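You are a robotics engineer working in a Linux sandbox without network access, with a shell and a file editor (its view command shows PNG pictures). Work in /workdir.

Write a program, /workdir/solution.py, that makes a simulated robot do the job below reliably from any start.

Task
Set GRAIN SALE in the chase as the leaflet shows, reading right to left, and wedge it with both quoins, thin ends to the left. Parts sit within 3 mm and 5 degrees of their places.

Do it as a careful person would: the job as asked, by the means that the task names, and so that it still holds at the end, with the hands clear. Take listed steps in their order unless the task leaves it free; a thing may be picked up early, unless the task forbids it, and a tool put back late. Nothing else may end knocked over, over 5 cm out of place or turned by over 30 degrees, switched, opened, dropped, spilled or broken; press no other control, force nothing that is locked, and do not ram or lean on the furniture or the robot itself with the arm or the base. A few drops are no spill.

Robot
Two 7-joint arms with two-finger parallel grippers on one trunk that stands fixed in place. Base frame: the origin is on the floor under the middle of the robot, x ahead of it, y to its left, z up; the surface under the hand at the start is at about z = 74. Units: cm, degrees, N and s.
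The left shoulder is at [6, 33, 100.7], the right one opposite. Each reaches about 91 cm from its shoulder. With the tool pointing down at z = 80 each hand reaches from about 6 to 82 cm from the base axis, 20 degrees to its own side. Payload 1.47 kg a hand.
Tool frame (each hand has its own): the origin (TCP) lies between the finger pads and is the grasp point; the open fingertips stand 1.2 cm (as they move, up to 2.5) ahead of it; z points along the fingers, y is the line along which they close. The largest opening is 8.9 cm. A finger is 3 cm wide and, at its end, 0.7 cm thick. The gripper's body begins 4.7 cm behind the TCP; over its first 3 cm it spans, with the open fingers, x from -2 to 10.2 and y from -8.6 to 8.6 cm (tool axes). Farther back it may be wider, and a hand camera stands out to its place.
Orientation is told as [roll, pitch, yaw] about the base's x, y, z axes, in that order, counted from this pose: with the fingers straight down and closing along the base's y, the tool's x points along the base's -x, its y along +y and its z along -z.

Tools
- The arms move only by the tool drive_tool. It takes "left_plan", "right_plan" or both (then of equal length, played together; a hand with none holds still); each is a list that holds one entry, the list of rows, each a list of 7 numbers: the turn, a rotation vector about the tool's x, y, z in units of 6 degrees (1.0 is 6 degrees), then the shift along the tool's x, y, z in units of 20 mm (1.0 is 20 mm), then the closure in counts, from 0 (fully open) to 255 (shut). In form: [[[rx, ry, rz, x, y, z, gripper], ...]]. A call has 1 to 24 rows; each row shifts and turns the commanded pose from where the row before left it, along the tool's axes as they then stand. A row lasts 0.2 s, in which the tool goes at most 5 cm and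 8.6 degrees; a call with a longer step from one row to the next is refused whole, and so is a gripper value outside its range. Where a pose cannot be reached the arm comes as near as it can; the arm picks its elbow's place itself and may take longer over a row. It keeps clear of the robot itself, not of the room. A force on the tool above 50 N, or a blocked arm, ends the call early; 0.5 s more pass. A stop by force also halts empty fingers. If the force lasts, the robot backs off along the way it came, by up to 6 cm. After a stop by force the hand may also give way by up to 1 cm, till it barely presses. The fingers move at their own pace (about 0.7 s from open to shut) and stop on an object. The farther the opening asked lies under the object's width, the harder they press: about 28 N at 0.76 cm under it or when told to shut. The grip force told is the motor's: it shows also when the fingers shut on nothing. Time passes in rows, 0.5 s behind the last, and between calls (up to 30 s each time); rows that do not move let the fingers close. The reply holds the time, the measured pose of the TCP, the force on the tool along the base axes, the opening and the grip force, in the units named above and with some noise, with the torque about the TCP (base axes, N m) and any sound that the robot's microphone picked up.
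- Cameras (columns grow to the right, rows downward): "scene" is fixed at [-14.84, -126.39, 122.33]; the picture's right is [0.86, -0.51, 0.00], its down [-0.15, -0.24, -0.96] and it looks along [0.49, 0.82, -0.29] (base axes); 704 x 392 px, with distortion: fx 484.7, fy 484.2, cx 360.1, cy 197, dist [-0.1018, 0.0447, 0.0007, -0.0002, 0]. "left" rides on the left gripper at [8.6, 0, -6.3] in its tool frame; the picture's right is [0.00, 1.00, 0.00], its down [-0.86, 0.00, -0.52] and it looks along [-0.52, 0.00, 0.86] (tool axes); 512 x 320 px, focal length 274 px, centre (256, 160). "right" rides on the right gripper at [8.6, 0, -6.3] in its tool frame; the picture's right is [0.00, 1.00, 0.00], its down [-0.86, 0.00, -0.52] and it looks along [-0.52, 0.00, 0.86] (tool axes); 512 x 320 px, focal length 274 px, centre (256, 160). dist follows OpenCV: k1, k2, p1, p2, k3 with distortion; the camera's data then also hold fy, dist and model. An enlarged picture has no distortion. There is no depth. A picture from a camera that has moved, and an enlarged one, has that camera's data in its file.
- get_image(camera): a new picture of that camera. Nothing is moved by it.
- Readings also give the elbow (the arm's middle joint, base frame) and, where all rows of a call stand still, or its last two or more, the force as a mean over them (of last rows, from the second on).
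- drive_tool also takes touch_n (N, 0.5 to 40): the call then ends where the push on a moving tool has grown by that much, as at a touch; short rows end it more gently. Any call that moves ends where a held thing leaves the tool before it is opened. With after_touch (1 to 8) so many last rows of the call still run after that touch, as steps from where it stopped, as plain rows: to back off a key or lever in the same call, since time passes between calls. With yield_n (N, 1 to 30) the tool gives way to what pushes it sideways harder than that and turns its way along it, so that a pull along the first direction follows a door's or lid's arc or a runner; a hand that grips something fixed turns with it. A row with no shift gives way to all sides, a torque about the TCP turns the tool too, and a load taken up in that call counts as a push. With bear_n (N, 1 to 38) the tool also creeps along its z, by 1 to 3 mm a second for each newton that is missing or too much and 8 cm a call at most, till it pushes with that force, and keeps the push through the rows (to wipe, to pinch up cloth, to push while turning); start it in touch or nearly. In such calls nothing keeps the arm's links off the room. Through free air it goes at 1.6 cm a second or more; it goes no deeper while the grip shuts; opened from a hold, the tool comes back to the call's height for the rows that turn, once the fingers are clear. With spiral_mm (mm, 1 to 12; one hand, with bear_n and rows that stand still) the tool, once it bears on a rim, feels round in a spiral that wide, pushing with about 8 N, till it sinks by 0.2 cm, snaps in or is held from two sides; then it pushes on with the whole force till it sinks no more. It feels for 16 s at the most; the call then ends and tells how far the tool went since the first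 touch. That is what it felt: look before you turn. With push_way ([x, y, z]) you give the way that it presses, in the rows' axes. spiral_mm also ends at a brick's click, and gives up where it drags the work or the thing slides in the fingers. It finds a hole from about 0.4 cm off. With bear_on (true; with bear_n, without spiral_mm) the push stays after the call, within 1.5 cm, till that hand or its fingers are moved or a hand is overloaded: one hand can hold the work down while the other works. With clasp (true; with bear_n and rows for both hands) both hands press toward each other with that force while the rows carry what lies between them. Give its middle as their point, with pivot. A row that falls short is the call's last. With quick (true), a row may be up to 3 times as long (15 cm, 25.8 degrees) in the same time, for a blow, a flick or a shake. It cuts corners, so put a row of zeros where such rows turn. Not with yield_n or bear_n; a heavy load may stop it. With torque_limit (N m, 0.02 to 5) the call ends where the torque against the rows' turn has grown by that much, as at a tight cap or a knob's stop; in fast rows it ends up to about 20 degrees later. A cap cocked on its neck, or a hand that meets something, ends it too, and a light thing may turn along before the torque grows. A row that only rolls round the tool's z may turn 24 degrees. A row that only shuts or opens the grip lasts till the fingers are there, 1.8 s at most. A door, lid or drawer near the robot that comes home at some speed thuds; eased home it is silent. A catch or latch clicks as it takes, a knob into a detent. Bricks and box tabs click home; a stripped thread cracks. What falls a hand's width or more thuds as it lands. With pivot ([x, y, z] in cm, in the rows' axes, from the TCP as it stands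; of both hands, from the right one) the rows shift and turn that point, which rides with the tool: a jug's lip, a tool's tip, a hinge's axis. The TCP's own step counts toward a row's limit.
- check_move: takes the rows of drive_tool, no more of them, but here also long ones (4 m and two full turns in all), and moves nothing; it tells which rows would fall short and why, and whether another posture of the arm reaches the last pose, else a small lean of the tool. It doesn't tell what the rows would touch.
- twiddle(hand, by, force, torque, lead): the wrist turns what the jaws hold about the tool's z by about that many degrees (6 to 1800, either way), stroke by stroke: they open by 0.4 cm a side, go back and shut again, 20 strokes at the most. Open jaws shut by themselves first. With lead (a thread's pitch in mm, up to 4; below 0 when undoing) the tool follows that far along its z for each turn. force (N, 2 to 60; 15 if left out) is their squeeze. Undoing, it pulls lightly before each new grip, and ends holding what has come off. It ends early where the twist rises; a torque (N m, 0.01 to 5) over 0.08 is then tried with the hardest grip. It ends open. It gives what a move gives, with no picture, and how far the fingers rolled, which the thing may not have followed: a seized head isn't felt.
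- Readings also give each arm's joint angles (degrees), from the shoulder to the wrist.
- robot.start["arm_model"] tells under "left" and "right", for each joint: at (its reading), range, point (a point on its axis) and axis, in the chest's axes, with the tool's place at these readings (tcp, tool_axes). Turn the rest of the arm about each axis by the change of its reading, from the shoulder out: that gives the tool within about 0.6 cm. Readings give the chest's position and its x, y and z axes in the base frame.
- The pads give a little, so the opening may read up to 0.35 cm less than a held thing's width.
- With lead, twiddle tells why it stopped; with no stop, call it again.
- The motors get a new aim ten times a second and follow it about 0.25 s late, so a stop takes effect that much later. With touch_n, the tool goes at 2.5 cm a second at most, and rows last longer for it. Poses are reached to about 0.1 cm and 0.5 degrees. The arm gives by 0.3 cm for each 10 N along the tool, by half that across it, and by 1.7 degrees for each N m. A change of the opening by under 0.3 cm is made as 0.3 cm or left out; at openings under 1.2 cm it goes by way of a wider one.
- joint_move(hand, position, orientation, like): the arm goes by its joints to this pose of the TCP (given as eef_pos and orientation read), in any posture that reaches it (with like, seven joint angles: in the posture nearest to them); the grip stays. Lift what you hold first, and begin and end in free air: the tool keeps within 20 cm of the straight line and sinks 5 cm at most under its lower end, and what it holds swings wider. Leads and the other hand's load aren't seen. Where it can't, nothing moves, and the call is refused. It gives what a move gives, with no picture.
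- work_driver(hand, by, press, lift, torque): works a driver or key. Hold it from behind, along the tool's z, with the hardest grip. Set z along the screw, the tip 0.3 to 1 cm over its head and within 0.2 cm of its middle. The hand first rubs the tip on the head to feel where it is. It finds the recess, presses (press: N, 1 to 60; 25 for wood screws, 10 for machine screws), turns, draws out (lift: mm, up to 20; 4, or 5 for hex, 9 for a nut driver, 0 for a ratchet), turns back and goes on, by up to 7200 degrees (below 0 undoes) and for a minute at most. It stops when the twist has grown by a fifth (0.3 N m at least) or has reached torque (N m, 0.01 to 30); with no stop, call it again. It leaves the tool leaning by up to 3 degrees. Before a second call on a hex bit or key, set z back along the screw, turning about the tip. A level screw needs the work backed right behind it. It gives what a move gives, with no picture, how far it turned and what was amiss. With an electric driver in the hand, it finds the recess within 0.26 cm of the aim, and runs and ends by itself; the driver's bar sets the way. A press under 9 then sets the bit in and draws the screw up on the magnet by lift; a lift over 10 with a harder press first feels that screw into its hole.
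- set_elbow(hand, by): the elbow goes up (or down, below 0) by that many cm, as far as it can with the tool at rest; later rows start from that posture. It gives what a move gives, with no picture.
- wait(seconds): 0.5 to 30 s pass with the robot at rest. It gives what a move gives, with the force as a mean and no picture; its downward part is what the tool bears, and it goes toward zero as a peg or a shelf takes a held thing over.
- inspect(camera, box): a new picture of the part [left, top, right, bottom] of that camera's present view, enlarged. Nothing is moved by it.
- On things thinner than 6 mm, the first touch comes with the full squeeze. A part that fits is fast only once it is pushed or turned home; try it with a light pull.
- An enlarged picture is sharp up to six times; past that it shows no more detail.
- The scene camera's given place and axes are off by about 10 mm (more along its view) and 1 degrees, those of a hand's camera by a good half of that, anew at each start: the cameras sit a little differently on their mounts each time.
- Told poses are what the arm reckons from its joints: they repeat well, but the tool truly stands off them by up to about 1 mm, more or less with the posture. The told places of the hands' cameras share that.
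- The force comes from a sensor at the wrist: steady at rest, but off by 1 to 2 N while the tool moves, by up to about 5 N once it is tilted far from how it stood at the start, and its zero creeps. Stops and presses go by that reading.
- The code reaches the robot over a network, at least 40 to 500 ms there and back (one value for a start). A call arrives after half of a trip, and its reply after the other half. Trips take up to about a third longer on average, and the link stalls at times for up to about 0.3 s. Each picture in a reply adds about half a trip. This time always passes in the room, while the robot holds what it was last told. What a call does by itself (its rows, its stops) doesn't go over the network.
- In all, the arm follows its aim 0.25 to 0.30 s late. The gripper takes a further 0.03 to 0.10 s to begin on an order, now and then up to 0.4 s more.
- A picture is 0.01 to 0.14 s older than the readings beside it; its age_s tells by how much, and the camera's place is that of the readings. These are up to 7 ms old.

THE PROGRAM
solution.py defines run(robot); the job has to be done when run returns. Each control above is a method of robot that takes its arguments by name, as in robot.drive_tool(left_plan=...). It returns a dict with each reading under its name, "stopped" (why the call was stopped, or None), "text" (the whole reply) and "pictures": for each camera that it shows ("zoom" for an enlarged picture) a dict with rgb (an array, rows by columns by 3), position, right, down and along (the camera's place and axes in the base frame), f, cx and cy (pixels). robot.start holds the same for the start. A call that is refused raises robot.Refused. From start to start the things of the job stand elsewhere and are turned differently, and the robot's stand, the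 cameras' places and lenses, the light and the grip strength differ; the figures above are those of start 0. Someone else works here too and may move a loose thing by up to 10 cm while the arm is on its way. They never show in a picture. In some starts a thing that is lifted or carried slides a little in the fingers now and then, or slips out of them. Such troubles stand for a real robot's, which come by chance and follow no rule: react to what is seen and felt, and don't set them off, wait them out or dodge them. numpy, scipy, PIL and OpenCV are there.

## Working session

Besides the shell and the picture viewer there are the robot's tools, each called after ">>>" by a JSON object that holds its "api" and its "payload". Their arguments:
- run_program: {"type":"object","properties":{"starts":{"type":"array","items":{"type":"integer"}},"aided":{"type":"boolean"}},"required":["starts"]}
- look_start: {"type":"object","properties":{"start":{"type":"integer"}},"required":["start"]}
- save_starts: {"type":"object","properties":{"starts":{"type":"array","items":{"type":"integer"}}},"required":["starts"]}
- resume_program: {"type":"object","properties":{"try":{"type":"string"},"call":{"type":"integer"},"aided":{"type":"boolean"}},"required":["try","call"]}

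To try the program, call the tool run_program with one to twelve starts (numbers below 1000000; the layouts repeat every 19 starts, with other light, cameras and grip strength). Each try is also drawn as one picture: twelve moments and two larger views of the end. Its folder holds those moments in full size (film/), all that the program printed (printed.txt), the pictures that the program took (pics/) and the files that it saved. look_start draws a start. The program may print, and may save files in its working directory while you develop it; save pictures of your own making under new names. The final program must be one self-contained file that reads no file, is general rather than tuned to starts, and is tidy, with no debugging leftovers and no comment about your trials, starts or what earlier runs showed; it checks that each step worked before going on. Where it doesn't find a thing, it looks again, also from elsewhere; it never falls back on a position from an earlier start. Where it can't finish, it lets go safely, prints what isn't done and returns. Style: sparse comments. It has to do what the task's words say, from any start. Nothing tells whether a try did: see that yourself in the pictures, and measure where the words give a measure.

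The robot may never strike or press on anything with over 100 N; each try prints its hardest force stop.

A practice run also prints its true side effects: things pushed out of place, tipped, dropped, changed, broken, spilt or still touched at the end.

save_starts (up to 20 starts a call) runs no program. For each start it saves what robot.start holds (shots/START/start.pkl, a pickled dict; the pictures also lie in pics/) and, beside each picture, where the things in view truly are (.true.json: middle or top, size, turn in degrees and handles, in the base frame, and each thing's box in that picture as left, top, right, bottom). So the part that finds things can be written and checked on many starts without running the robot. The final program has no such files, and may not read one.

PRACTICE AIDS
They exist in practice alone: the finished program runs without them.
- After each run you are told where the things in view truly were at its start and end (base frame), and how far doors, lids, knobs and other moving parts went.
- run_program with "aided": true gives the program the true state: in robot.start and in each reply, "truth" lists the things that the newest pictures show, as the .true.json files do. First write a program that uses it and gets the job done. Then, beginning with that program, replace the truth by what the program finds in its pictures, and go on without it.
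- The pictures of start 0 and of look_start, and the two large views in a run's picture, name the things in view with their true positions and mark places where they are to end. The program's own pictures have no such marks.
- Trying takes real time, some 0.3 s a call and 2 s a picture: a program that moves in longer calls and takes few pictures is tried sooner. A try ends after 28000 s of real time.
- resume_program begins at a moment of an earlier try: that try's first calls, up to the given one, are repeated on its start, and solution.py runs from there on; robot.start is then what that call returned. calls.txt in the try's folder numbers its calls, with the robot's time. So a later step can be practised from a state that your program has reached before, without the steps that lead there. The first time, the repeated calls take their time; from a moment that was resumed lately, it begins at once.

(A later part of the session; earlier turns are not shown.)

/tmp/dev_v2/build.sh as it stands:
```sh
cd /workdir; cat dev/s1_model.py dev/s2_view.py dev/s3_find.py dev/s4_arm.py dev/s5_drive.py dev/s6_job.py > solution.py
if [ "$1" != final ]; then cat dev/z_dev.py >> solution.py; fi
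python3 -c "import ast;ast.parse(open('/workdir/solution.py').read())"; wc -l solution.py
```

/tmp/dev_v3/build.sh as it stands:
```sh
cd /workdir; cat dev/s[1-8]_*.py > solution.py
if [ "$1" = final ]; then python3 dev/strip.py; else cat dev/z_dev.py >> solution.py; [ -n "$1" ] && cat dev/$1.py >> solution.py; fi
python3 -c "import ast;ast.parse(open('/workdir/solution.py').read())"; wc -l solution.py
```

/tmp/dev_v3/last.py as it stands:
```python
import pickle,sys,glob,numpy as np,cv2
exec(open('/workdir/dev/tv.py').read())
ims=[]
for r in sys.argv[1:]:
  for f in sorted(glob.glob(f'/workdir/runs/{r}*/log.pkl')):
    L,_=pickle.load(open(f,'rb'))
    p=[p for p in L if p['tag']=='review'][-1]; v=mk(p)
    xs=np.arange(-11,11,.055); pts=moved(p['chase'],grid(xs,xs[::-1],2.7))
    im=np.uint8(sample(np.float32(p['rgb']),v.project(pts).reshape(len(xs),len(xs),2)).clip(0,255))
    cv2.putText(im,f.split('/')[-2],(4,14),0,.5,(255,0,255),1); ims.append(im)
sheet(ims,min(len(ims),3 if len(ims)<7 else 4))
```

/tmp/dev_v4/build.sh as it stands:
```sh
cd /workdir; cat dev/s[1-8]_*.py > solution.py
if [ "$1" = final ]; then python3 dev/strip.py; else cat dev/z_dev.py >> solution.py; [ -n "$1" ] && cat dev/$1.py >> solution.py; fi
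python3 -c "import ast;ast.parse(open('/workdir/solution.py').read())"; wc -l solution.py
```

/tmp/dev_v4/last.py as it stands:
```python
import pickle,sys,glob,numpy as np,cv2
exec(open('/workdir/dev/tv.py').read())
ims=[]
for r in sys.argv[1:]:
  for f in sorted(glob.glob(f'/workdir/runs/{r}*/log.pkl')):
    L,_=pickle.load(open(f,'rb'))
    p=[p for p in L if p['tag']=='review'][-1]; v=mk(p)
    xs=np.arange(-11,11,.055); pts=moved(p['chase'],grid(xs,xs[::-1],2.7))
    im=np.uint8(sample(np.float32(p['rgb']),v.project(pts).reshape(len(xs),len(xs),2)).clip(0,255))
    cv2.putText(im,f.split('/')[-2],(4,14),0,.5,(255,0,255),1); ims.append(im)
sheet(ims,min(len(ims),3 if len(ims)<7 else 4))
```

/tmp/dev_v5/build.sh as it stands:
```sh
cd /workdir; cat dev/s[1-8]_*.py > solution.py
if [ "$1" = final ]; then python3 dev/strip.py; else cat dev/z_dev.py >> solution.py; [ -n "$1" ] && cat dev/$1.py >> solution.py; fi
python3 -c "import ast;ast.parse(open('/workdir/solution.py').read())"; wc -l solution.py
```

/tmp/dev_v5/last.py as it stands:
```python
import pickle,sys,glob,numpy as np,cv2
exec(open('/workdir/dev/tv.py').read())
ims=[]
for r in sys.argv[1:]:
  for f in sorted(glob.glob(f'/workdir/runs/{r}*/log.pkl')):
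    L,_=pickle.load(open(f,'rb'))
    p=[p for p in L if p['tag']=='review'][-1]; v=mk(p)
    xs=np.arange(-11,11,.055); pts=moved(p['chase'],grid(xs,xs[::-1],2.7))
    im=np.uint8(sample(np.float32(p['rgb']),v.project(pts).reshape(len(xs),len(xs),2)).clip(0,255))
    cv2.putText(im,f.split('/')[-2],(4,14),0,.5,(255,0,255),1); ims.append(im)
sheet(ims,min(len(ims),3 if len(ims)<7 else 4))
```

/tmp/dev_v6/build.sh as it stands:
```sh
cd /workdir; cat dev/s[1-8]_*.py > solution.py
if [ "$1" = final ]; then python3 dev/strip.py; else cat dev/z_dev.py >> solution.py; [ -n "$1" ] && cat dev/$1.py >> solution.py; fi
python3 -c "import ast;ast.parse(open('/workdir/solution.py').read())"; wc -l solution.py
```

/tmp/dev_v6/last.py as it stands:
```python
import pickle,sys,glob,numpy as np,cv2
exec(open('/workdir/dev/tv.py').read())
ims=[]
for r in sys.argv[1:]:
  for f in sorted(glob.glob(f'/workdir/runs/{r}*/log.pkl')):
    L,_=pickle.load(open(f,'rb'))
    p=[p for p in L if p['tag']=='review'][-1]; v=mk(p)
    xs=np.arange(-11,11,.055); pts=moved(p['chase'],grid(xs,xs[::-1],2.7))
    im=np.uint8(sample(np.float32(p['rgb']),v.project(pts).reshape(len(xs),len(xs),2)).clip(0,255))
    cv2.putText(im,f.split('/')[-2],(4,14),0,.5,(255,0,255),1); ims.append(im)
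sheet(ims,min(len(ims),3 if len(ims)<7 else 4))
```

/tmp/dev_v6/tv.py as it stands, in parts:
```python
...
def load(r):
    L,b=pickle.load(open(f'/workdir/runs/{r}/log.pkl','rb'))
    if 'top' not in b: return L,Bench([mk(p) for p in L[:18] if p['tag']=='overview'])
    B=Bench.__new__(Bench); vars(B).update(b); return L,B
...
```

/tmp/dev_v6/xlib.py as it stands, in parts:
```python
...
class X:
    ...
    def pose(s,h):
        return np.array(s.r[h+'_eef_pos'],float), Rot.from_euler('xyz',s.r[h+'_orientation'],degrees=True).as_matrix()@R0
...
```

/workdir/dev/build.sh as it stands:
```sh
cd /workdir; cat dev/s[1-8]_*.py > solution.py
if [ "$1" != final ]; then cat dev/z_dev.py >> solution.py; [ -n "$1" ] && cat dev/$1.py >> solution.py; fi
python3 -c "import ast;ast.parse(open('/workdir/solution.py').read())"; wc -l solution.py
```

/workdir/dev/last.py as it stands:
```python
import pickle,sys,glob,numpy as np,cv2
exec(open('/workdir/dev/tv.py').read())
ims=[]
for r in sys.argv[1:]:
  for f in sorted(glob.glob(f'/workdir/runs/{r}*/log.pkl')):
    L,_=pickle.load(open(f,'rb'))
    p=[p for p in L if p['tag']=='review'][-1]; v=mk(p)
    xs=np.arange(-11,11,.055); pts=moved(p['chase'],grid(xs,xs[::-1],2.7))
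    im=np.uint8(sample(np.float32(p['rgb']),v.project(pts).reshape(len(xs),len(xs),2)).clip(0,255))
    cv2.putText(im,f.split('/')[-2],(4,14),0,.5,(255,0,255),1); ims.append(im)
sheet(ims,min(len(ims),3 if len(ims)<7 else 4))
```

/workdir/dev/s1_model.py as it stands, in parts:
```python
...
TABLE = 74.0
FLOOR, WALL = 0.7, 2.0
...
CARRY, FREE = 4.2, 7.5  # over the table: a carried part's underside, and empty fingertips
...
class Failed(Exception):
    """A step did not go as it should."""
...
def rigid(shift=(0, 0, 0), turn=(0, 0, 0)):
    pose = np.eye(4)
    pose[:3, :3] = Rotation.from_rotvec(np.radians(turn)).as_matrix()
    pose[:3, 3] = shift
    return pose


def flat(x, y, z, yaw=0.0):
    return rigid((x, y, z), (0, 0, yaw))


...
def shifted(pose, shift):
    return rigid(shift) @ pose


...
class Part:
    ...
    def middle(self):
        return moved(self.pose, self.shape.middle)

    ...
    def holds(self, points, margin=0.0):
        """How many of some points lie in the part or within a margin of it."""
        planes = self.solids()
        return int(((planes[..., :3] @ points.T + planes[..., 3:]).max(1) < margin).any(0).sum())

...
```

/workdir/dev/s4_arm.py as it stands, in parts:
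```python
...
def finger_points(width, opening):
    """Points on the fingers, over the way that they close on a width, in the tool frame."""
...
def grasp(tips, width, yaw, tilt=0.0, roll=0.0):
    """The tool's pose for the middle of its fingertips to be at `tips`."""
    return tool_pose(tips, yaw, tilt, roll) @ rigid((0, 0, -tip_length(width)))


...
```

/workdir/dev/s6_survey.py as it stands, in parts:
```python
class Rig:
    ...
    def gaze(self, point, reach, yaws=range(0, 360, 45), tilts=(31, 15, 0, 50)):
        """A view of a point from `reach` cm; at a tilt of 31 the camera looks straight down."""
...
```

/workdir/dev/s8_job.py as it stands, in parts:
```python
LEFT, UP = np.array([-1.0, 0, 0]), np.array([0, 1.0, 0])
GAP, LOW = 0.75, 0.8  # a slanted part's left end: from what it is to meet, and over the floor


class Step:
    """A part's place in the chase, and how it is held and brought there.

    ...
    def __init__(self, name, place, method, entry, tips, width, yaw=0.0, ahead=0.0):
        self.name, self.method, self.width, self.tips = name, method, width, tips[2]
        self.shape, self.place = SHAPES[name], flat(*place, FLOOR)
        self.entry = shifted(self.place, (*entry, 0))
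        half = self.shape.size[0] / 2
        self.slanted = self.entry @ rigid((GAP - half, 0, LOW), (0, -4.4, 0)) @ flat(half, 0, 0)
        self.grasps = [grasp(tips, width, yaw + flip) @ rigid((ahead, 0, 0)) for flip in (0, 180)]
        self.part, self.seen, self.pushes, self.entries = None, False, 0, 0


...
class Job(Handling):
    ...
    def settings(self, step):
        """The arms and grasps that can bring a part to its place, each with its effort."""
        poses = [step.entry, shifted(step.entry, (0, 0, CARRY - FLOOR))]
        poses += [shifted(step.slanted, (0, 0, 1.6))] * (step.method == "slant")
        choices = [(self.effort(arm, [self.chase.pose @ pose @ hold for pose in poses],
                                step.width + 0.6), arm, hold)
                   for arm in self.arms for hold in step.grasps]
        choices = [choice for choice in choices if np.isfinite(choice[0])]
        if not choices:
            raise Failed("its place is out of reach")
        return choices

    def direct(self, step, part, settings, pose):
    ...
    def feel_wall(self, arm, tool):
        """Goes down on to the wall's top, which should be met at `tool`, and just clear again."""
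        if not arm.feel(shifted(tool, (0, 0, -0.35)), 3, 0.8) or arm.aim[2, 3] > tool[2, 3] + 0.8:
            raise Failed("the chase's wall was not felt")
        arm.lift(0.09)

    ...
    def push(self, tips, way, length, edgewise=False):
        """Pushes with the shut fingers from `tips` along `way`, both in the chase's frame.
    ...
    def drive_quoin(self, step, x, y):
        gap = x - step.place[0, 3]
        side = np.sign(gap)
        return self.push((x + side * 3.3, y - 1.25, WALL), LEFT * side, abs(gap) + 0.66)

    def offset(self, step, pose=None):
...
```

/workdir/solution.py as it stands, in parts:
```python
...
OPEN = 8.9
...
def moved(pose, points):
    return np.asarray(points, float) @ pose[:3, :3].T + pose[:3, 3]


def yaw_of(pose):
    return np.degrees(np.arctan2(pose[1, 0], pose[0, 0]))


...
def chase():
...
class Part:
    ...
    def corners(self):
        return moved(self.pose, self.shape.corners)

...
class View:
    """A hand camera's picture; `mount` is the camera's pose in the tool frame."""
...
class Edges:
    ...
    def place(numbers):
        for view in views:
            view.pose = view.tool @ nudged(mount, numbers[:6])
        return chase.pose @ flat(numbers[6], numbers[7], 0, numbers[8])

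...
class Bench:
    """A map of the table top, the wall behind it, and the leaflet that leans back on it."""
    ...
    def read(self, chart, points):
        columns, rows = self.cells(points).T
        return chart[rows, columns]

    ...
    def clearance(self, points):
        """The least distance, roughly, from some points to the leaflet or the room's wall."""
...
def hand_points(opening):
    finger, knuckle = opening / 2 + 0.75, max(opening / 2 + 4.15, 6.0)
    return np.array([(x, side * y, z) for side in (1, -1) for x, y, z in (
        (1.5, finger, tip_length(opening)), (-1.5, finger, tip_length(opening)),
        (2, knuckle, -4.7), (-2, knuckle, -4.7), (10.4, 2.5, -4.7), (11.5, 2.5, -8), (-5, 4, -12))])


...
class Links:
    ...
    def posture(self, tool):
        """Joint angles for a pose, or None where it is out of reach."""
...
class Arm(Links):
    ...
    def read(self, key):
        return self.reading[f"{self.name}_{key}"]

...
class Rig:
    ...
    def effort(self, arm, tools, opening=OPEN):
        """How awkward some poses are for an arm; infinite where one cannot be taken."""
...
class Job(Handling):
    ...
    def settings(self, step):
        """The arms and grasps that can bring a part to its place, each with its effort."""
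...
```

```bash
cd /workdir; cat dev/tv.py | head -40; cat dev/t11.py; ls runs/008_start15 runs/007_start15; cat runs/008_start15/printed.txt | tail -30 | cut -c1-150
```

```text
import pickle,time,sys,os
for f in ('s1_model','s2_view','s3_find'): exec(open(f'/workdir/dev/{f}.py').read())
NAME={'steel chase':'chase','long furniture stick':'long stick','short furniture stick':'short stick','brass rule':'rule','blank quad':'quad','tapered foot stick':'foot stick'}
def kind(n): return NAME.get(n) or (n.split()[1].upper() if 'letter' in n else n)
def tpose(t): return flat(*t['centre'][:2],74,t['yaw'])
TONES={}
def mk(p):
    tool=np.eye(4); tool[:3,:3]=p['R']; tool[:3,3]=p['tcp']
    v=View(p,p['mount'],tool,p['w'],p.get('table',TONES.get(p['hand'],np.array([-.15,-.19,5.0])))); TONES[p['hand']]=v.table; v.tag=p['tag']; v.raw=p['rgb']; return v
def known(p):
    ch=p['chase']
    return [Part(n,q) for n,q in p['loose']]+[Part(n,ch@q) for n,q in p['placed']]+[Part('chase',ch)]
def load(r):
    L,b=pickle.load(open(f'/workdir/runs/{r}/log.pkl','rb'))
    if 'top' not in b: return L,Bench([mk(p) for p in L[:18] if p['tag']=='overview'])
    B=Bench.__new__(Bench); vars(B).update(b); return L,B
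def draw(v,things,K=2,others=()):
    im=cv2.resize(np.asarray(v.raw),None,fx=K,fy=K,interpolation=cv2.INTER_CUBIC)
    for part in things:
        e=Edges(v,part,others); e.match(part.pose,1.5)
        good=e.weight*np.exp(-.5*(e.misses(part.pose)/.9)**2)
        for q,g in zip(e.pixels(part.pose),good):
            cv2.circle(im,tuple(np.int32(np.round(((q+.5)*K-.5)*16))),12,(0,255,255) if g>.5 else (255,0,255),-1,cv2.LINE_AA,4)
    return im
def gain_im(c,k=0):
    g=c.gains[k]; return np.uint8(np.dstack([(-g).clip(0,1)*160,g.clip(0,1)*255,c.signs*160]))
def sheet(ims,cols=2,name='/tmp/a.png'):
    ims=list(ims)
    while len(ims)%cols: ims.append(ims[0]*0)
    cv2.imwrite(name,np.vstack([np.hstack(ims[i:i+cols]) for i in range(0,len(ims),cols)])[...,::-1])
np.set_printoptions(precision=2,suppress=True,linewidth=170)
# offline planner check on a logged run
import sys,pickle,time
exec(open('/workdir/solution.py').read())
class R: pass
for run_ in sys.argv[1:]:
    L,b=pickle.load(open(f'runs/{run_}/log.pkl','rb')); r=R(); r.start=pickle.load(open(f"shots/{int(run_.split('start')[1])%19}/start.pkl",'rb'))
    job=Job(r)
    def mk(p,mount):
        tool=np.eye(4); tool[:3,:3]=p['R']; tool[:3,3]=p['tcp']; return View(p,mount,tool,p['w'],job.arms[0].view.table)
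    mounts={p['hand']:p['mount'] for p in L}
    V=[mk(p,mounts[p['hand']]) for p in L[:6]]
    job.bench=Bench(V); c=find_chase(V); job.chase=Part('chase',L[19]['chase']); print(run_,distance(c.pose,job.chase.pose),c.score)
    job.take_stock(V); print(NOTES[-1])
    for st in job.steps:
        if not any(p.name==st.name for p in job.loose): continue
        t=time.time()
        try: part,arm,hold,w,place=job.plan(st)
        except Failed as e: print(st.name,e,time.time()-t); continue
        if place is not None: print(NOTES[-2][10:],round(time.time()-t,1))
        job.loose.remove(part); job.busy=[arm]
runs/007_start15:
calls.txt
film
film.png
log.pkl
pics
printed.txt
solution.py

runs/008_start15:
calls.txt
film
film.png
pics
printed.txt
solution.py
(30, 40, 81) 100 dt 3.0 [-0.01 -0.04  0.05] [-0.1  0.   0.2] [ 1.26 -0.2  -1.5   0.08 -1.1   0.02  1.07] None
      [ 0.01 -0.05 -0.02] [-0.1  0.   0.2]
(28.8, 31.6, 79) 180 dt 2.7 [ 0.02 -0.01  0.05] [-0.2  0.3  0. ] [-0.52 -0.25  0.9   0.11  0.4  -0.17 -0.12] None
      [-0.03 -0.01  0.01] [-0.1  0.4 -0.1]
(28.8, 31.6, 79) 10 dt 4.1 [-0.01 -0.04  0.04] [-0.1  0.1  0.1] [ 0.78 -0.05 -1.2  -0.08 -0.8   0.23  0.58] None
      [ 0.   -0.02  0.05] [-0.1  0.   0.1]
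(80, 50, 84) 190 dt 3.8 [ 0.03 -0.01 -0.03] [-0.1 -0.1  0.1] [ 0.67  0.08 -0.8  -0.17  1.01  0.16 -0.53] None
      [-0.01 -0.03 -0.13] [-0.1 -0.1 -0. ]
(40, 20, 85) 190 dt 3.0 [-0.05 -0.01  0.07] [-0.1  0.3  0.1] [-1.86 -0.19  2.1   0.09  0.06 -0.2   0.35] None
      [0.02 0.03 0.02] [-0.1  0.2 -0. ]
time: 48.4
left_eef_pos: [39.46, 19.93, 85.84]
left_orientation: [-0.1, 35.2, -170.0]
left_wrist_force: [1.8, 0.9, -0.5]
left_ft_torque: [-0.1, 0.17, -0.06]
left_gripper_width: 8.89
left_gripper_force: 0.1
left_joint angles: [20.9, -21.0, 1.7, 164.9, -73.5, 18.4, 100.4]
left_elbow: [0.68, 34.89, 129.89]
right_eef_pos: [30.01, -47.99, 104.99]
right_orientation: [0.0, -0.1, -89.9]
right_wrist_force: [-0.2, -0.4, 0.2]
right_ft_torque: [0.07, -0.04, -0.01]
right_gripper_width: 8.89
right_gripper_force: 0.0
right_joint angles: [-29.0, -39.0, -2.1, 137.0, -1.4, 81.9, -120.5]
right_elbow: [-6.59, -26.2, 126.8]
left joints allow a turn about the tool's z of: [280.0, -120.0]
chest position: [0.02, -0.0, 100.7]
chest axes: [[1.0, 0.0, -0.0001], [0.0, 1.0, 0.0], [0.0001, 0.0, 1.0]]
```

```bash
cd /workdir; cat > dev/t14.py <<'E'
# offline: are all pushes feasible in a logged layout?
import sys,pickle,time,glob
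exec(open('/workdir/solution.py').read())
class R: pass
class Done(Exception): pass
def setup(run_):
    L,b=pickle.load(open(f'runs/{run_}/log.pkl','rb')); r=R(); r.start=pickle.load(open(f"shots/{int(run_.split('start')[1])%19}/start.pkl",'rb'))
    job=Job(r)
    def mk(p,mount):
        tool=np.eye(4); tool[:3,:3]=p['R']; tool[:3,3]=p['tcp']; return View(p,mount,tool,p['w'],job.arms[0].view.table)
    mounts={p['hand']:p['mount'] for p in L}
    job.bench=Bench([mk(p,mounts[p['hand']]) for p in L[:6]]); job.chase=Part('chase',L[19]['chase'])
    return job
def check(run_,verbose=False):
    job=setup(run_); rec=[]
    def handy(choices,opening=OPEN):
        rec.append([(a.name[0],round(job.effort(a,t,opening),1),[round(job.bench.clearance(moved(p,hand_points(opening))),1) for p in t],[a.posture(p) is not None for p in t]) for a,t,_ in choices])
        rec.append(min(job.effort(a,t,opening) for a,t,_ in choices)); raise Done
    job.handy=handy; out=[]
    for st in job.steps:
        x,y=st.place[:2,3]; ex,ey=st.entry[:2,3]
        try: e=min(c for c,_,_ in job.settings(st))
        except Failed: e=np.inf
        if e>4: out.append(f"set {st.name} {e:.1f}")
        if st.method=='wedge': P=[('in',job.drive_quoin,ex,y),('back',job.drive_quoin,x-.5,y)]
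        elif st.name=='short stick': P=[('left',job.push_left,ex,y),('up',job.push_up,x,y-.5)]
        else: P=[('up',job.push_up,x,ey)]+[('left',job.push_left,x+.4,y)]*(st.method=='slide')
        for n,f,a,b in P:
            try: f(st,a,b)
            except Done: pass
            if rec[-1]>4:
                out.append(f"{n} {st.name} {rec[-1]:.1f}")
                if verbose: print(n,st.name,rec[-2])
    print(run_,job.chase.pose[:2,3].round(),round(yaw_of(job.chase.pose)),round(job.bench.clearance(job.chase.corners()),1),out)
if __name__=='__main__':
    for a in sys.argv[1:]: check(a,len(sys.argv)==2)
E
python3 dev/t14.py 024_start205; python3 dev/t14.py $(cd runs; ls -d 018*) 022_start10 017_start11 017_start12 022_start13 024_start204 022_start16 019_start17 017_start18
```

```text
up quad [('l', inf, [np.float64(7.9), np.float64(5.3), np.float64(8.7)], [False, True, True]), ('l', inf, [np.float64(7.9), np.float64(5.3), np.float64(8.7)], [False, True, True]), ('r', inf, [np.float64(7.9), np.float64(5.3), np.float64(8.7)], [False, False, False]), ('r', inf, [np.float64(7.9), np.float64(5.3), np.float64(8.7)], [False, False, False])]
in red quoin [('l', inf, [np.float64(7.2), np.float64(4.7), np.float64(5.3)], [False, False, True]), ('l', inf, [np.float64(2.6), np.float64(0.0), np.float64(0.6)], [True, True, True]), ('r', inf, [np.float64(7.2), np.float64(4.7), np.float64(5.3)], [False, False, False]), ('r', inf, [np.float64(2.6), np.float64(0.0), np.float64(0.6)], [False, False, False])]
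back red quoin [('l', inf, [np.float64(4.5), np.float64(1.9), np.float64(1.7)], [False, False, False]), ('l', inf, [np.float64(9.1), np.float64(6.5), np.float64(6.3)], [False, False, False]), ('r', inf, [np.float64(4.5), np.float64(1.9), np.float64(1.7)], [False, False, False]), ('r', inf, [np.float64(9.1), np.float64(6.5), np.float64(6.3)], [False, False, False])]
in green quoin [('l', inf, [np.float64(6.0), np.float64(3.4), np.float64(4.0)], [False, False, False]), ('l', inf, [np.float64(1.3), np.float64(-1.3), np.float64(-0.7)], [True, True, True]), ('r', inf, [np.float64(6.0), np.float64(3.4), np.float64(4.0)], [False, False, False]), ('r', inf, [np.float64(1.3), np.float64(-1.3), np.float64(-0.7)], [False, False, False])]
back green quoin [('l', np.float64(6.1), [np.float64(3.2), np.float64(0.6), np.float64(0.4)], [True, True, True]), ('l', inf, [np.float64(7.8), np.float64(5.3), np.float64(5.0)], [True, True, False]), ('r', inf, [np.float64(3.2), np.float64(0.6), np.float64(0.4)], [False, False, False]), ('r', inf, [np.float64(7.8), np.float64(5.3), np.float64(5.0)], [False, False, False])]
024_start205 [65. 11.] 78 2.4 ['up quad inf', 'set red quoin inf', 'in red quoin inf', 'back red quoin inf', 'set green quoin inf', 'in green quoin inf', 'back green quoin 6.1']
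018_start114 [49. -9.] -87 4.9 []
018_start115 [64. -4.] -101 1.8 []
018_start116 [45. 11.] -44 8.3 []
018_start117 [65. -5.] -98 2.1 []
018_start118 [61. -0.] -172 1.5 []
018_start119 [59.  3.] -90 5.8 []
018_start120 [64. -2.] -90 3.6 []
018_start121 [55. -2.] 0 8.0 []
018_start122 [48. -8.] -89 1.7 []
018_start123 [59.  1.] -78 2.9 []
022_start10 [54.  8.] -90 3.0 []
017_start11 [64. 11.] -180 2.0 []
017_start12 [62. -9.] -90 1.6 []
022_start13 [57.  1.] -169 4.3 []
024_start204 [49.  2.] -90 5.5 []
022_start16 [51. -6.] -97 2.0 []
019_start17 [53.  1.] -10 9.8 []
017_start18 [58.  4.] -116 7.5 []
```

```bash
cd /workdir; cat > dev/t15.py <<'E'
exec(open('/workdir/dev/t14.py').read().split("if __name__")[0])
import os
for run_ in sorted(x for x in os.listdir('runs') if x.startswith('018'))+"022_start10 017_start11 017_start12 022_start13 024_start204 024_start205 022_start16 019_start17 017_start18".split():
    j=setup(run_); b=j.bench; c=j.chase.pose
    rel=inv(b.leaflet)@c
    print(run_[4:],c[:2,3].round(),round(yaw_of(c)),'leaflet',b.leaflet[:2,3].round(),round(yaw_of(b.leaflet)),'half',round(b.half),'chase in leaflet',rel[:2,3].round(1),'wall',b.wall,j.arms[0].shoulder.round(1))
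print(j.arms[0].limits.T)
E
python3 dev/t15.py
```

```text
start114 [49. -9.] -87 leaflet [65. -8.] 1 half 21 chase in leaflet [-15.7  -0.1] wall 85.0 [  6.   33.  100.7]
start115 [64. -4.] -101 leaflet [78. -6.] 1 half 21 chase in leaflet [-13.7   2.3] wall 100.0 [  6.   33.  100.7]
start116 [45. 11.] -44 leaflet [69.  8.] 1 half 21 chase in leaflet [-23.6   3.1] wall 90.0 [  6.   33.  100.7]
start117 [65. -5.] -98 leaflet [78. -6.] 1 half 21 chase in leaflet [-13.5   1.3] wall 100.0 [  6.   33.  100.7]
start118 [61. -0.] -172 leaflet [74. -2.] 0 half 21 chase in leaflet [-13.2   1.3] wall 95.0 [  6.   33.  100.7]
start119 [59.  3.] -90 leaflet [75.  3.] 1 half 21 chase in leaflet [-16.5   0.6] wall 95.0 [  6.   33.  100.7]
start120 [64. -2.] -90 leaflet [78. -2.] 4 half 21 chase in leaflet [-14.5   0.8] wall 100.0 [  6.   33.  100.7]
start121 [55. -2.] 0 leaflet [74. -7.] 0 half 22 chase in leaflet [-19.3   5.3] wall 95.0 [  6.   33.  100.7]
start122 [48. -8.] -89 leaflet [ 60. -11.] -1 half 21 chase in leaflet [-12.    2.2] wall 85.0 [  6.   33.  100.7]
start123 [59.  1.] -78 leaflet [74.  3.] 0 half 21 chase in leaflet [-14.8  -2. ] wall 95.0 [  6.   33.  100.7]
start10 [54.  8.] -90 leaflet [68.  8.] 7 half 21 chase in leaflet [-14.2   1.7] wall 90.0 [  6.   33.  100.7]
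start11 [64. 11.] -180 leaflet [76.  7.] -2 half 21 chase in leaflet [-12.8   3.2] wall 100.0 [  6.   33.  100.7]
start12 [62. -9.] -90 leaflet [73. -5.] 1 half 21 chase in leaflet [-11.7  -3.3] wall 95.0 [  6.   33.  100.7]
start13 [57.  1.] -169 leaflet [74.  7.] -1 half 21 chase in leaflet [-16.9  -6.5] wall 95.0 [  6.   33.  100.7]
start204 [49.  2.] -90 leaflet [65. 15.] 1 half 21 chase in leaflet [-16.  -13.1] wall 85.0 [  6.   33.  100.7]
start205 [65. 11.] 78 leaflet [80. 13.] 1 half 21 chase in leaflet [-14.5  -2.1] wall 100.0 [  6.   33.  100.7]
start16 [51. -6.] -97 leaflet [64. -6.] 1 half 21 chase in leaflet [-13.3   0.5] wall 85.0 [  6.   33.  100.7]
start17 [53.  1.] -10 leaflet [76.  8.] 2 half 22 chase in leaflet [-23.2  -5.8] wall 100.0 [  6.   33.  100.7]
start18 [58.  4.] -116 leaflet [80.  3.] 1 half 22 chase in leaflet [-21.8   1.1] wall 100.0 [  6.   33.  100.7]
[[-175. -116. -175.   -3. -175.  -95. -175.]
 [ 175.  118.  175.  181.  175.  178.  175.]]
```

```bash
cd /workdir; cat > dev/t16.py <<'E'
# synthetic sweep of chase poses: which steps cannot be planned?
exec(open('/workdir/dev/t14.py').read().split("if __name__")[0])
from multiprocessing import Pool
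import collections
job=setup('024_start205'); B=job.bench; handy0=job.handy
def one(c):
    x0,y0,yaw,gap=c
    job.chase=Part('chase',flat(x0,y0,TABLE,yaw)); job.anchor=job.chase.pose
    B.leaflet=flat(job.chase.corners()[:,0].max()+gap/.883,y0,TABLE); B.wall=B.leaflet[0,3]+20
    rec=[]
    def handy(choices,opening=OPEN):
        rec.append(min(job.effort(a,t,opening) for a,t,_ in choices))
        if np.isfinite(rec[-1]): raise Done
    job.handy=handy; out=[]
    for i,st in enumerate(job.steps):
        x,y=st.place[:2,3]; ex,ey=st.entry[:2,3]; nm=st.name[:5]+('2' if i in (11,13) else '')
        try: job.settings(st)
        except Failed: out.append("S:"+nm)
        if st.method=='wedge': P=[('in',job.drive_quoin,ex,y)]+[('back',job.drive_quoin,x-.5,y)]*('B' in sys.argv)
        elif st.name=='short stick': P=[('left',job.push_left,ex,y)]
        else: P=[('up',job.push_up,x,ey)]
        for n,f,a,b in P:
            try: f(st,a,b); out.append(n+":"+nm)
            except Done: pass
    try: job.gaze(job.chase.middle(),24); out.append('gaze')
    except Done: pass
    return c,out
if __name__=='__main__':
    rng=np.random.default_rng(1); n=int(sys.argv[1])
    C=[(round(rng.uniform(float(sys.argv[2]),65.5),1),round(rng.uniform(-9,11)),round(rng.uniform(-180,180)),round(1.6+rng.exponential(2.2),1)) for _ in range(n)]
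    with Pool(os.cpu_count()) as P: Rs=P.map(one,C)
    bad=[r for r in Rs if r[1]]; print(len(bad),'of',n); print(collections.Counter(k for r in bad for k in r[1]).most_common())
    for c,o in sorted(bad,key=lambda r:r[0][2])[:45]: print(c,' '.join(o))
E
sed -i '1a import os' dev/t16.py; time OMP_NUM_THREADS=1 python3 dev/t16.py 300 45
```

```text
38 of 300
[('up:quad2', 17), ('in:green', 17), ('up:quad', 12), ('S:green', 11), ('S:quad2', 10), ('up:S', 6), ('in:red q', 6), ('up:E', 5), ('S:red q', 4), ('up:foot ', 4), ('up:A2', 3), ('S:S', 2), ('up:L', 2), ('S:G', 2), ('up:long ', 1), ('up:N', 1), ('up:G', 1), ('S:quad', 1)]
(65.2, -1, -72, 2.2) up:long 
(64.6, 4, -49, 2.6) S:G
(65.5, 3, -37, 2.2) S:G up:G
(64.0, 7, -24, 4.2) S:quad2
(62.9, -1, 1, 5.9) S:quad2
(62.2, 1, 4, 2.2) S:quad2
(62.0, 6, 7, 1.7) up:quad2 in:green
(65.2, 9, 12, 1.6) up:S S:quad2 up:quad2 S:green in:green
(64.7, 5, 15, 4.8) S:S up:S S:quad2 up:quad2 S:green in:green
(62.7, 10, 15, 4.6) up:quad2 in:green
(61.6, -2, 16, 1.9) S:quad2 up:quad2
(54.9, -2, 16, 3.2) up:quad2
(53.1, -6, 20, 1.9) up:quad2
(60.4, 0, 21, 5.1) S:quad2 in:green
(63.1, -5, 22, 2.6) S:quad2 up:quad2 in:green
(63.3, -1, 32, 1.8) S:S S:quad2 up:quad2 S:green in:green
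(63.9, 10, 32, 4.1) up:quad2 S:green in:green
(62.1, -5, 36, 4.3) S:quad2 up:quad2 in:green
(62.7, 6, 37, 2.3) up:S up:quad2 S:green in:green
(60.2, 4, 38, 1.7) up:quad2 in:green
(61.5, 4, 40, 4.3) up:quad2 S:green in:green
(58.7, -3, 46, 2.8) in:green
(54.6, 11, 72, 1.9) S:green in:green
(64.7, -4, 77, 2.8) up:A2 up:S up:quad2 up:foot  in:red q S:green in:green
(64.1, 0, 83, 4.6) up:L up:A2 up:S up:quad2 up:foot  S:red q in:red q S:green in:green
(64.7, -1, 91, 3.3) up:quad up:E up:L up:A2 up:foot  S:red q in:red q S:green
(63.8, -6, 93, 2.4) up:S up:quad2 up:foot  in:red q S:green in:green
(64.9, 6, 105, 11.4) up:quad up:E S:red q in:red q
(62.4, 3, 110, 6.2) up:quad
(65.0, 7, 118, 6.8) up:quad
(65.1, 6, 119, 4.2) up:quad up:E
(63.3, -7, 128, 1.8) up:quad
(61.2, -1, 129, 5.4) up:quad
(62.7, -6, 130, 2.4) up:quad
(64.9, 5, 134, 2.4) up:quad
(65.1, -1, 139, 3.3) S:quad up:quad up:E
(65.0, -4, 141, 4.8) up:quad up:E S:red q in:red q
(65.2, 1, 152, 8.9) up:N up:quad
real	1m40.918s
user	3m12.295s
sys	0m0.329s
```

```bash
cd /workdir; grep -h " wall " runs/01[2-9]*/notes.txt runs/02[0-2]*/notes.txt | awk '$3=="wall"{print $4}' | sort -n | uniq -c | awk '{printf "%s:%s ", $2, $1} END {print ""}'; for r in runs/018*; do grep " wall " $r/notes.txt | awk '$3=="wall"{printf "%s ", $4} END {print ""}'; done; grep -n "def push" -B2 -A32 dev/s8_job.py | sed -n 1,40p
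```

```text
-0.13:3 -0.12:11 -0.11:7 -0.10:10 -0.09:9 -0.08:3 -0.07:9 -0.06:18 -0.05:33 -0.04:40 -0.03:36 -0.02:21 -0.01:36 -0.00:9 0.00:29 0.01:22 0.02:22 0.03:17 0.04:9 0.05:12 0.06:4 0.07:9 0.08:2 0.10:1 0.14:1 0.17:2 0.20:2 0.21:1 0.29:1 0.44:1 0.47:1 
-0.07 -0.03 0.21 -0.01 -0.02 -0.03 -0.01 -0.03 -0.03 
-0.05 -0.08 0.01 -0.05 -0.08 -0.01 -0.06 0.05 -0.06 
0.02 -0.01 0.29 0.00 0.01 0.10 0.01 0.06 -0.01 
-0.04 -0.06 -0.04 -0.06 -0.06 0.03 -0.04 0.02 -0.05 
0.02 -0.04 -0.06 -0.03 -0.01 0.00 -0.04 0.02 -0.01 
-0.01 0.07 0.04 -0.09 -0.07 0.04 0.05 0.07 0.05 
0.01 -0.03 -0.00 -0.03 -0.03 0.07 -0.05 0.02 -0.04 
-0.00 -0.04 0.05 -0.06 -0.03 0.17 -0.07 0.20 -0.03 
0.03 -0.07 -0.05 0.03 -0.07 -0.07 -0.04 -0.05 0.01 -0.01 
-0.06 -0.02 -0.00 0.00 -0.03 0.01 -0.02 0.00 -0.03 
176-    # Pushing home
177-
178:    def push(self, tips, way, length, edgewise=False):
179-        """Pushes with the shut fingers from `tips` along `way`, both in the chase's frame.
180-
181-        Fingers over the wall's top skim along it. False where they have no room.
182-        """
183-        yaw = np.degrees(np.arctan2(way[1], way[0])) + (0 if edgewise else 90)
184-        choices = []
185-        for arm, flip in product(self.arms, (0, 180)):
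186-            tool = self.chase.pose @ grasp(tips, 0, yaw + flip)
187-            end = shifted(tool, self.chase.pose[:3, :3] @ way * length)
188-            choices.append((arm, [shifted(tool, (0, 0, FREE - tips[2])), tool, end], 0))
189-        fingers = moved(tool, finger_points(0, 0))
190-        choice = self.handy(choices, 0)
191-        if not choice or any(part.holds(fingers, -0.1) for part in self.placed):
192-            return False
193-        arm, (above, tool, end) = choice
194-        self.go(arm, above, 0)
195-        arm.lift(CARRY - FREE)
196-        if tips[2] == WALL:
197-            self.feel_wall(arm, tool)
198-        else:
199-            arm.lower(tool)
200-        end[2, 3] = arm.aim[2, 3]
201-        arm.feel(end, 4, 0.9)
202-        arm.move(self.along(arm, -0.3 * way))
203-        self.rise(arm)
204-        return True
205-
206:    def push_up(self, step, x, y):
207-        width, length = step.shape.size
208-        gap, end = step.place[1, 3] - y + 0.5, y - length / 2
209-        if step.name == "short stick":
210-            return self.push((x + 0.95, end - 1.5, FLOOR + 0.95), UP, gap + 0.86)
211-        if step.name == "long stick":
212-            return self.push((x, end - 1.7, FLOOR + 0.95), UP, gap + 1.06)
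213-        if step.name == "rule":
214-            return self.push((x, end - 2.0, FLOOR + 0.3), UP, gap + 0.5, edgewise=True)
215-        if step.name == "foot stick":
```

```bash
cd /workdir; python3 - <<'E'
def edit(f, *pairs):
    p=f'dev/{f}.py'; s=open(p).read()
    for a,b in pairs:
        assert s.count(a)==1,(f,a,s.count(a))
        s=s.replace(a,b)
    open(p,'w').write(s)
edit('s8_job',
("""and over the floor
""","""and over the floor
# Where upright fingers cannot reach, the hand leans: turns about the chase's axes, with drawbacks.
PUSH_LEANS = [((0, 0, 0), 0), ((-8, 0, 0), 10), ((-16, 0, 0), 12), ((-24, 0, 0), 15),
              ((0, -8, 0), 18), ((0, 8, 0), 20), ((8, 0, 0), 20)]
"""),
("""        self.grasps = [grasp(tips, width, yaw + flip) @ rigid((ahead, 0, 0)) for flip in (0, 180)]
""","""        leans = {"slant": (0,), "wedge": (0, 8, 16, 24)}.get(method, (0, 8, -8))
        self.grasps = [(grasp(tips, width, yaw + flip, sign * lean) @ rigid((ahead, 0, 0)),
                        lean and 13 + abs(lean) / 4)
                       for lean in leans for flip, sign in ((0, 1), (180, -1))]
"""),
("""                                step.width + 0.6), arm, hold)
                   for arm in self.arms for hold in step.grasps]
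        choices = [choice for choice in choices if np.isfinite(choice[0])]
        if not choices:
            raise Failed("its place is out of reach")
        return choices
""","""                                step.width + 0.6) + drawback, arm, hold)
                   for arm in self.arms for hold, drawback in step.grasps]
        least = min(cost for cost, _, _ in choices)
        if least == np.inf:
            raise Failed("its place is out of reach")
        return [choice for choice in choices if choice[0] < least + 9]
"""),
("""        choices = []
        for arm, flip in product(self.arms, (0, 180)):
            tool = self.chase.pose @ grasp(tips, 0, yaw + flip)
            end = shifted(tool, self.chase.pose[:3, :3] @ way * length)
            choices.append((arm, [shifted(tool, (0, 0, FREE - tips[2])), tool, end], 0))
        fingers = moved(tool, finger_points(0, 0))
        choice = self.handy(choices, 0)
        if not choice or any(part.holds(fingers, -0.1) for part in self.placed):
            return False
""","""        choices, fingers = [], finger_points(0, 0)
        for (lean, drawback), flip in product(PUSH_LEANS[:1] if edgewise else PUSH_LEANS, (0, 180)):
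            tool = self.chase.pose @ rigid(tips, lean) @ grasp((0, 0, 0), 0, yaw + flip)
            tool[2, 3] += TABLE + tips[2] - moved(tool, fingers)[:, 2].min()
            end = shifted(tool, self.chase.pose[:3, :3] @ way * length)
            if not any(part.holds(moved(tool, fingers), -0.1) for part in self.placed):
                choices += [(arm, [shifted(tool, (0, 0, FREE - tips[2])), tool, end], drawback)
                            for arm in self.arms]
        choice = choices and self.handy(choices, 0)
        if not choice:
            return False
"""),
("""        return self.push((x + side * 3.3, y - 1.25, WALL), LEFT * side, abs(gap) + 0.66)
""","""        return self.push((x + side * 3.3, y - 1.25, WALL + 0.22), LEFT * side, abs(gap) + 0.66)
"""),
("(0, 0, -0.35)), 3, 0.8)","(0, 0, -0.45)), 3, 0.9)"))
E
sh dev/build.sh; python3 dev/t14.py 024_start205 2>&1 | tail -1;  time OMP_NUM_THREADS=1 python3 dev/t16.py 200 59 B
```

```text
2179 solution.py
024_start205 [65. 11.] 78 2.4 ['set red quoin 15.0', 'set green quoin 18.5']
4 of 200
[('S:quad2', 3), ('up:quad2', 1), ('S:foot ', 1)]
(65.3, 5, 15, 4.8) S:quad2
(64.3, -2, 16, 1.9) S:quad2 up:quad2
(64.8, -1, 32, 1.8) S:quad2
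(65.1, 0, 83, 4.6) S:foot 
real	4m20.813s
user	8m13.563s
sys	0m0.389s
```

>>> {"api": "run_program", "payload": {"starts": [205,15,34]}}

```text
start 205: the program ran to its end; ended at 1089 s after 704 calls; force stops 0; side effects: none; picture: runs/025_start205/film.png
truly, at the start (base frame, cm): steel chase middle [65.3, 11.2, 75.0], turned 78.0 degrees; long furniture stick middle [75.6, -28.6, 74.8], turned 177.0 degrees; short furniture stick middle [51.8, 63.0, 74.8], turned -71.0 degrees; brass rule middle [73.6, -11.1, 75.2], turned -113.0 degrees; wooden g letter middle [50.5, 45.7, 75.2], turned 174.0 degrees; wooden r letter middle [76.6, 61.4, 75.2], turned -164.0 degrees; wooden a letter middle [74.0, 42.7, 75.2], turned 79.0 degrees; wooden i letter middle [62.6, 41.9, 75.2], turned -103.0 degrees; wooden n letter middle [70.0, 34.7, 75.2], turned -101.0 degrees; blank quad middle [47.5, 11.8, 74.8], turned 4.0 degrees; wooden s letter middle [77.5, 53.9, 75.2], turned 138.0 degrees; wooden a letter middle [59.3, 51.5, 75.2], turned 122.0 degrees; wooden l letter middle [61.7, 28.4, 75.2], turned 5.0 degrees; wooden e letter middle [45.2, 23.0, 75.2], turned -11.0 degrees; blank quad middle [49.9, -19.5, 74.8], turned -85.0 degrees; tapered foot stick middle [51.7, -10.6, 74.8], turned 156.0 degrees
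truly, at the end (base frame, cm): steel chase middle [65.3, 11.2, 75.0], turned 78.0 degrees; long furniture stick middle [58.1, 12.7, 75.5], turned -102.0 degrees; short furniture stick middle [62.5, 3.7, 75.5], turned -102.0 degrees; brass rule middle [64.4, 12.2, 75.9], turned -102.0 degrees; wooden g letter middle [62.8, 18.7, 75.9], turned 78.0 degrees; wooden r letter middle [62.1, 15.5, 75.9], turned 78.0 degrees; wooden a letter middle [67.4, 12.7, 75.9], turned 78.0 degrees; wooden i letter middle [60.8, 9.6, 75.9], turned -102.0 degrees; wooden n letter middle [60.3, 7.0, 75.9], turned 78.0 degrees; blank quad middle [68.7, 18.3, 75.5], turned 78.0 degrees; wooden s letter middle [68.1, 15.9, 75.9], turned 78.0 degrees; wooden a letter middle [61.4, 12.2, 75.9], turned 78.0 degrees; wooden l letter middle [66.8, 9.6, 75.9], turned 78.0 degrees; wooden e letter middle [66.2, 7.0, 75.9], turned 78.0 degrees; blank quad middle [65.7, 4.8, 75.5], turned -102.0 degrees; tapered foot stick middle [70.6, 9.9, 75.5], turned 78.0 degrees
All parts are in their places.
17 placed 1 retries

start 15: the program ran to its end; ended at 958 s after 603 calls; force stops 0; side effects: none; picture: runs/025_start15/film.png
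truly, at the start (base frame, cm): steel chase middle [65.3, 11.1, 75.0], turned 78.0 degrees; long furniture stick middle [75.6, -28.6, 74.8], turned 177.0 degrees; short furniture stick middle [51.9, 63.0, 74.8], turned -71.0 degrees; brass rule middle [73.6, -11.1, 75.2], turned -113.0 degrees; wooden g letter middle [50.5, 45.7, 75.2], turned 174.0 degrees; wooden r letter middle [76.6, 61.4, 75.2], turned -164.0 degrees; wooden a letter middle [74.0, 42.6, 75.2], turned 79.0 degrees; wooden i letter middle [62.6, 41.8, 75.2], turned -103.0 degrees; wooden n letter middle [70.0, 34.7, 75.2], turned -101.0 degrees; blank quad middle [47.5, 11.8, 74.8], turned 4.0 degrees; wooden s letter middle [77.5, 53.9, 75.2], turned 138.0 degrees; wooden a letter middle [59.3, 51.5, 75.2], turned 122.0 degrees; wooden l letter middle [61.7, 28.3, 75.2], turned 5.0 degrees; wooden e letter middle [45.2, 23.0, 75.2], turned -11.0 degrees; blank quad middle [49.8, -19.5, 74.8], turned -86.0 degrees; tapered foot stick middle [51.7, -10.6, 74.8], turned 156.0 degrees
truly, at the end (base frame, cm): steel chase middle [65.3, 11.1, 75.0], turned 78.0 degrees; long furniture stick middle [58.1, 12.7, 75.5], turned -102.0 degrees; short furniture stick middle [62.5, 3.6, 75.5], turned -102.0 degrees; brass rule middle [64.4, 12.2, 75.9], turned -102.0 degrees; wooden g letter middle [62.8, 18.7, 75.9], turned 78.0 degrees; wooden r letter middle [62.1, 15.5, 75.9], turned 78.0 degrees; wooden a letter middle [67.5, 12.7, 75.9], turned 78.0 degrees; wooden i letter middle [60.8, 9.6, 75.9], turned -102.0 degrees; wooden n letter middle [60.3, 7.0, 75.9], turned 78.0 degrees; blank quad middle [68.7, 18.3, 75.5], turned 78.0 degrees; wooden s letter middle [68.2, 15.9, 75.9], turned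 78.0 degrees; wooden a letter middle [61.4, 12.1, 75.9], turned 78.0 degrees; wooden l letter middle [66.8, 9.6, 75.9], turned 78.0 degrees; wooden e letter middle [66.2, 7.0, 75.9], turned 78.0 degrees; blank quad middle [65.7, 4.7, 75.5], turned -102.0 degrees; tapered foot stick middle [70.6, 9.9, 75.5], turned 78.0 degrees
All parts are in their places.
17 placed 0 retries

start 34: the program ran to its end; ended at 1149 s after 689 calls; force stops 0; side effects: none; picture: runs/025_start34/film.png
truly, at the start (base frame, cm): steel chase middle [65.3, 11.1, 75.0], turned 78.0 degrees; long furniture stick middle [75.6, -28.6, 74.8], turned 177.0 degrees; short furniture stick middle [51.9, 63.0, 74.8], turned -71.0 degrees; brass rule middle [73.6, -11.1, 75.2], turned -113.0 degrees; wooden g letter middle [50.5, 45.7, 75.2], turned 174.0 degrees; wooden r letter middle [76.6, 61.4, 75.2], turned -164.0 degrees; wooden a letter middle [74.0, 42.6, 75.2], turned 79.0 degrees; wooden i letter middle [62.6, 41.8, 75.2], turned -103.0 degrees; wooden n letter middle [70.0, 34.7, 75.2], turned -101.0 degrees; blank quad middle [47.5, 11.8, 74.8], turned 4.0 degrees; wooden s letter middle [77.5, 53.9, 75.2], turned 138.0 degrees; wooden a letter middle [59.3, 51.5, 75.2], turned 122.0 degrees; wooden l letter middle [61.7, 28.3, 75.2], turned 5.0 degrees; wooden e letter middle [45.2, 23.0, 75.2], turned -11.0 degrees; blank quad middle [49.8, -19.5, 74.8], turned -86.0 degrees; tapered foot stick middle [51.7, -10.6, 74.8], turned 156.0 degrees
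truly, at the end (base frame, cm): steel chase middle [65.3, 11.1, 75.0], turned 78.0 degrees; long furniture stick middle [58.1, 12.6, 75.5], turned 78.0 degrees; short furniture stick middle [62.5, 3.6, 75.5], turned -102.0 degrees; brass rule middle [64.4, 12.2, 75.9], turned -102.0 degrees; wooden g letter middle [62.8, 18.7, 75.9], turned 78.0 degrees; wooden r letter middle [62.1, 15.5, 75.9], turned 78.0 degrees; wooden a letter middle [67.4, 12.6, 75.9], turned 78.0 degrees; wooden i letter middle [60.8, 9.6, 75.9], turned -102.0 degrees; wooden n letter middle [60.3, 7.0, 75.9], turned 78.0 degrees; blank quad middle [68.7, 18.4, 75.5], turned 78.0 degrees; wooden s letter middle [68.1, 15.9, 75.9], turned 78.0 degrees; wooden a letter middle [61.4, 12.1, 75.9], turned 78.0 degrees; wooden l letter middle [66.8, 9.6, 75.9], turned 78.0 degrees; wooden e letter middle [66.2, 7.0, 75.9], turned 78.0 degrees; blank quad middle [65.7, 4.7, 75.5], turned -102.0 degrees; tapered foot stick middle [70.6, 9.9, 75.5], turned 78.0 degrees
All parts are in their places.
17 placed 0 retries
```

```bash
cd /workdir; for r in runs/025*; do echo == $r; grep -E "RETRY|NO ROOM|MISSING|LOST|cpu|final.*quoin|plan.*quoin|seen.*quoin|relay" $r/notes.txt | cut -c1-130; done; python3 dev/last.py 025
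```

```text
== runs/025_start15
 315.2 p39 relay R ('left', array([196.,   8.,  -0.]), np.float64(5.0), array([64., 42.]), array([196.,   8.,  -0.]))
 425.5 p49 relay rule ('right', array([67.,  0.,  0.]), np.float64(0.8), array([54., -2.]), array([-23.,   0.,   0.]))
 681.3 p71 relay S ('left', array([227.,   8.,   0.]), np.float64(3.0), array([64., 38.]), array([227.,   8.,   0.]))
 847.3 p85 plan red quoin [ 66.04 -10.94] right [-83.  24.   0.] None
 905.4 p90 measure seen red quoin True [-0.08  0.07 -0.14]
 905.4 p90 plan green quoin [ 57.03 -26.1 ] left [121.  24.  -0.] None
 949.6 p95 measure seen green quoin True [-0.04  0.1  -0.06]
 953.3 p96 measure seen red quoin True [-0.09  0.02  0.18]
 953.3 p96 measure seen green quoin True [-0.03  0.09  0.11]
final red quoin [-0.09  0.02  0.18]
final green quoin [-0.03  0.09  0.11]
== runs/025_start205
 235.3 p42 RETRY it is not where it was seen
 248.1 p43 spot MISSING
 442.6 p74 examine guesses R [76.05 61.13 75.5 ] 5 [76.63 61.32 74.  ][  -0.    -0.  -163.6] [0. 0. 1.]1.81 [0. 0. 1.]1.58 [ 0.  0
 442.6 p74 relay R ('left', array([196.,   8.,  -0.]), np.float64(5.0), array([64., 42.]), array([196.,   8.,  -0.]))
 560.2 p84 relay rule ('right', array([67.,  0.,  0.]), np.float64(0.8), array([54., -2.]), array([-23.,   0.,   0.]))
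 817.1 p106 relay S ('left', array([227.,   8.,   0.]), np.float64(3.0), array([64., 38.]), array([227.,   8.,   0.]))
 976.3 p120 plan red quoin [ 66.11 -10.92] right [-82.  24.  -0.] None
1034.7 p125 measure seen red quoin True [ 0.18  0.1  -0.61]
1034.7 p125 plan green quoin [ 57.07 -25.95] left [121.  24.  -0.] None
1080.2 p130 measure seen green quoin True [-0.02  0.1   0.17]
1084.0 p131 measure seen red quoin True [0.13 0.05 0.11]
1084.0 p131 measure seen green quoin True [-0.01  0.07 -0.21]
final red quoin [0.13 0.05 0.11]
final green quoin [-0.01  0.07 -0.21]
== runs/025_start34
 452.5 p70 examine guesses R [75.83 61.14 75.5 ] 5 [76.49 61.4  74.  ][  -0.    -0.  -163.8] [0. 0. 1.]1.71 [0. 0. 1.]1.54 [ 0.  0
 452.5 p70 relay R ('left', array([196.,   8.,   0.]), np.float64(5.0), array([64., 42.]), array([196.,   8.,   0.]))
 575.0 p80 relay rule ('right', array([67.,  0.,  0.]), np.float64(0.8), array([54., -2.]), array([-23.,   0.,   0.]))
 853.9 p102 relay S ('left', array([227.,   8.,   0.]), np.float64(3.0), array([64., 38.]), array([227.,   8.,   0.]))
1026.5 p116 plan red quoin [ 66.1  -10.78] right [-83.  24.   0.] None
1090.0 p121 measure seen red quoin True [ 0.02  0.08 -0.14]
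1090.0 p121 plan green quoin [ 57.06 -25.98] left [121.  24.  -0.] None
1137.3 p126 measure seen green quoin True [-0.06  0.11  0.24]
1141.3 p127 measure seen red quoin True [0.01 0.05 0.06]
1141.3 p127 measure seen green quoin True [-0.04  0.1  -0.03]
final red quoin [0.01 0.05 0.06]
final green quoin [-0.04  0.1  -0.03]
```

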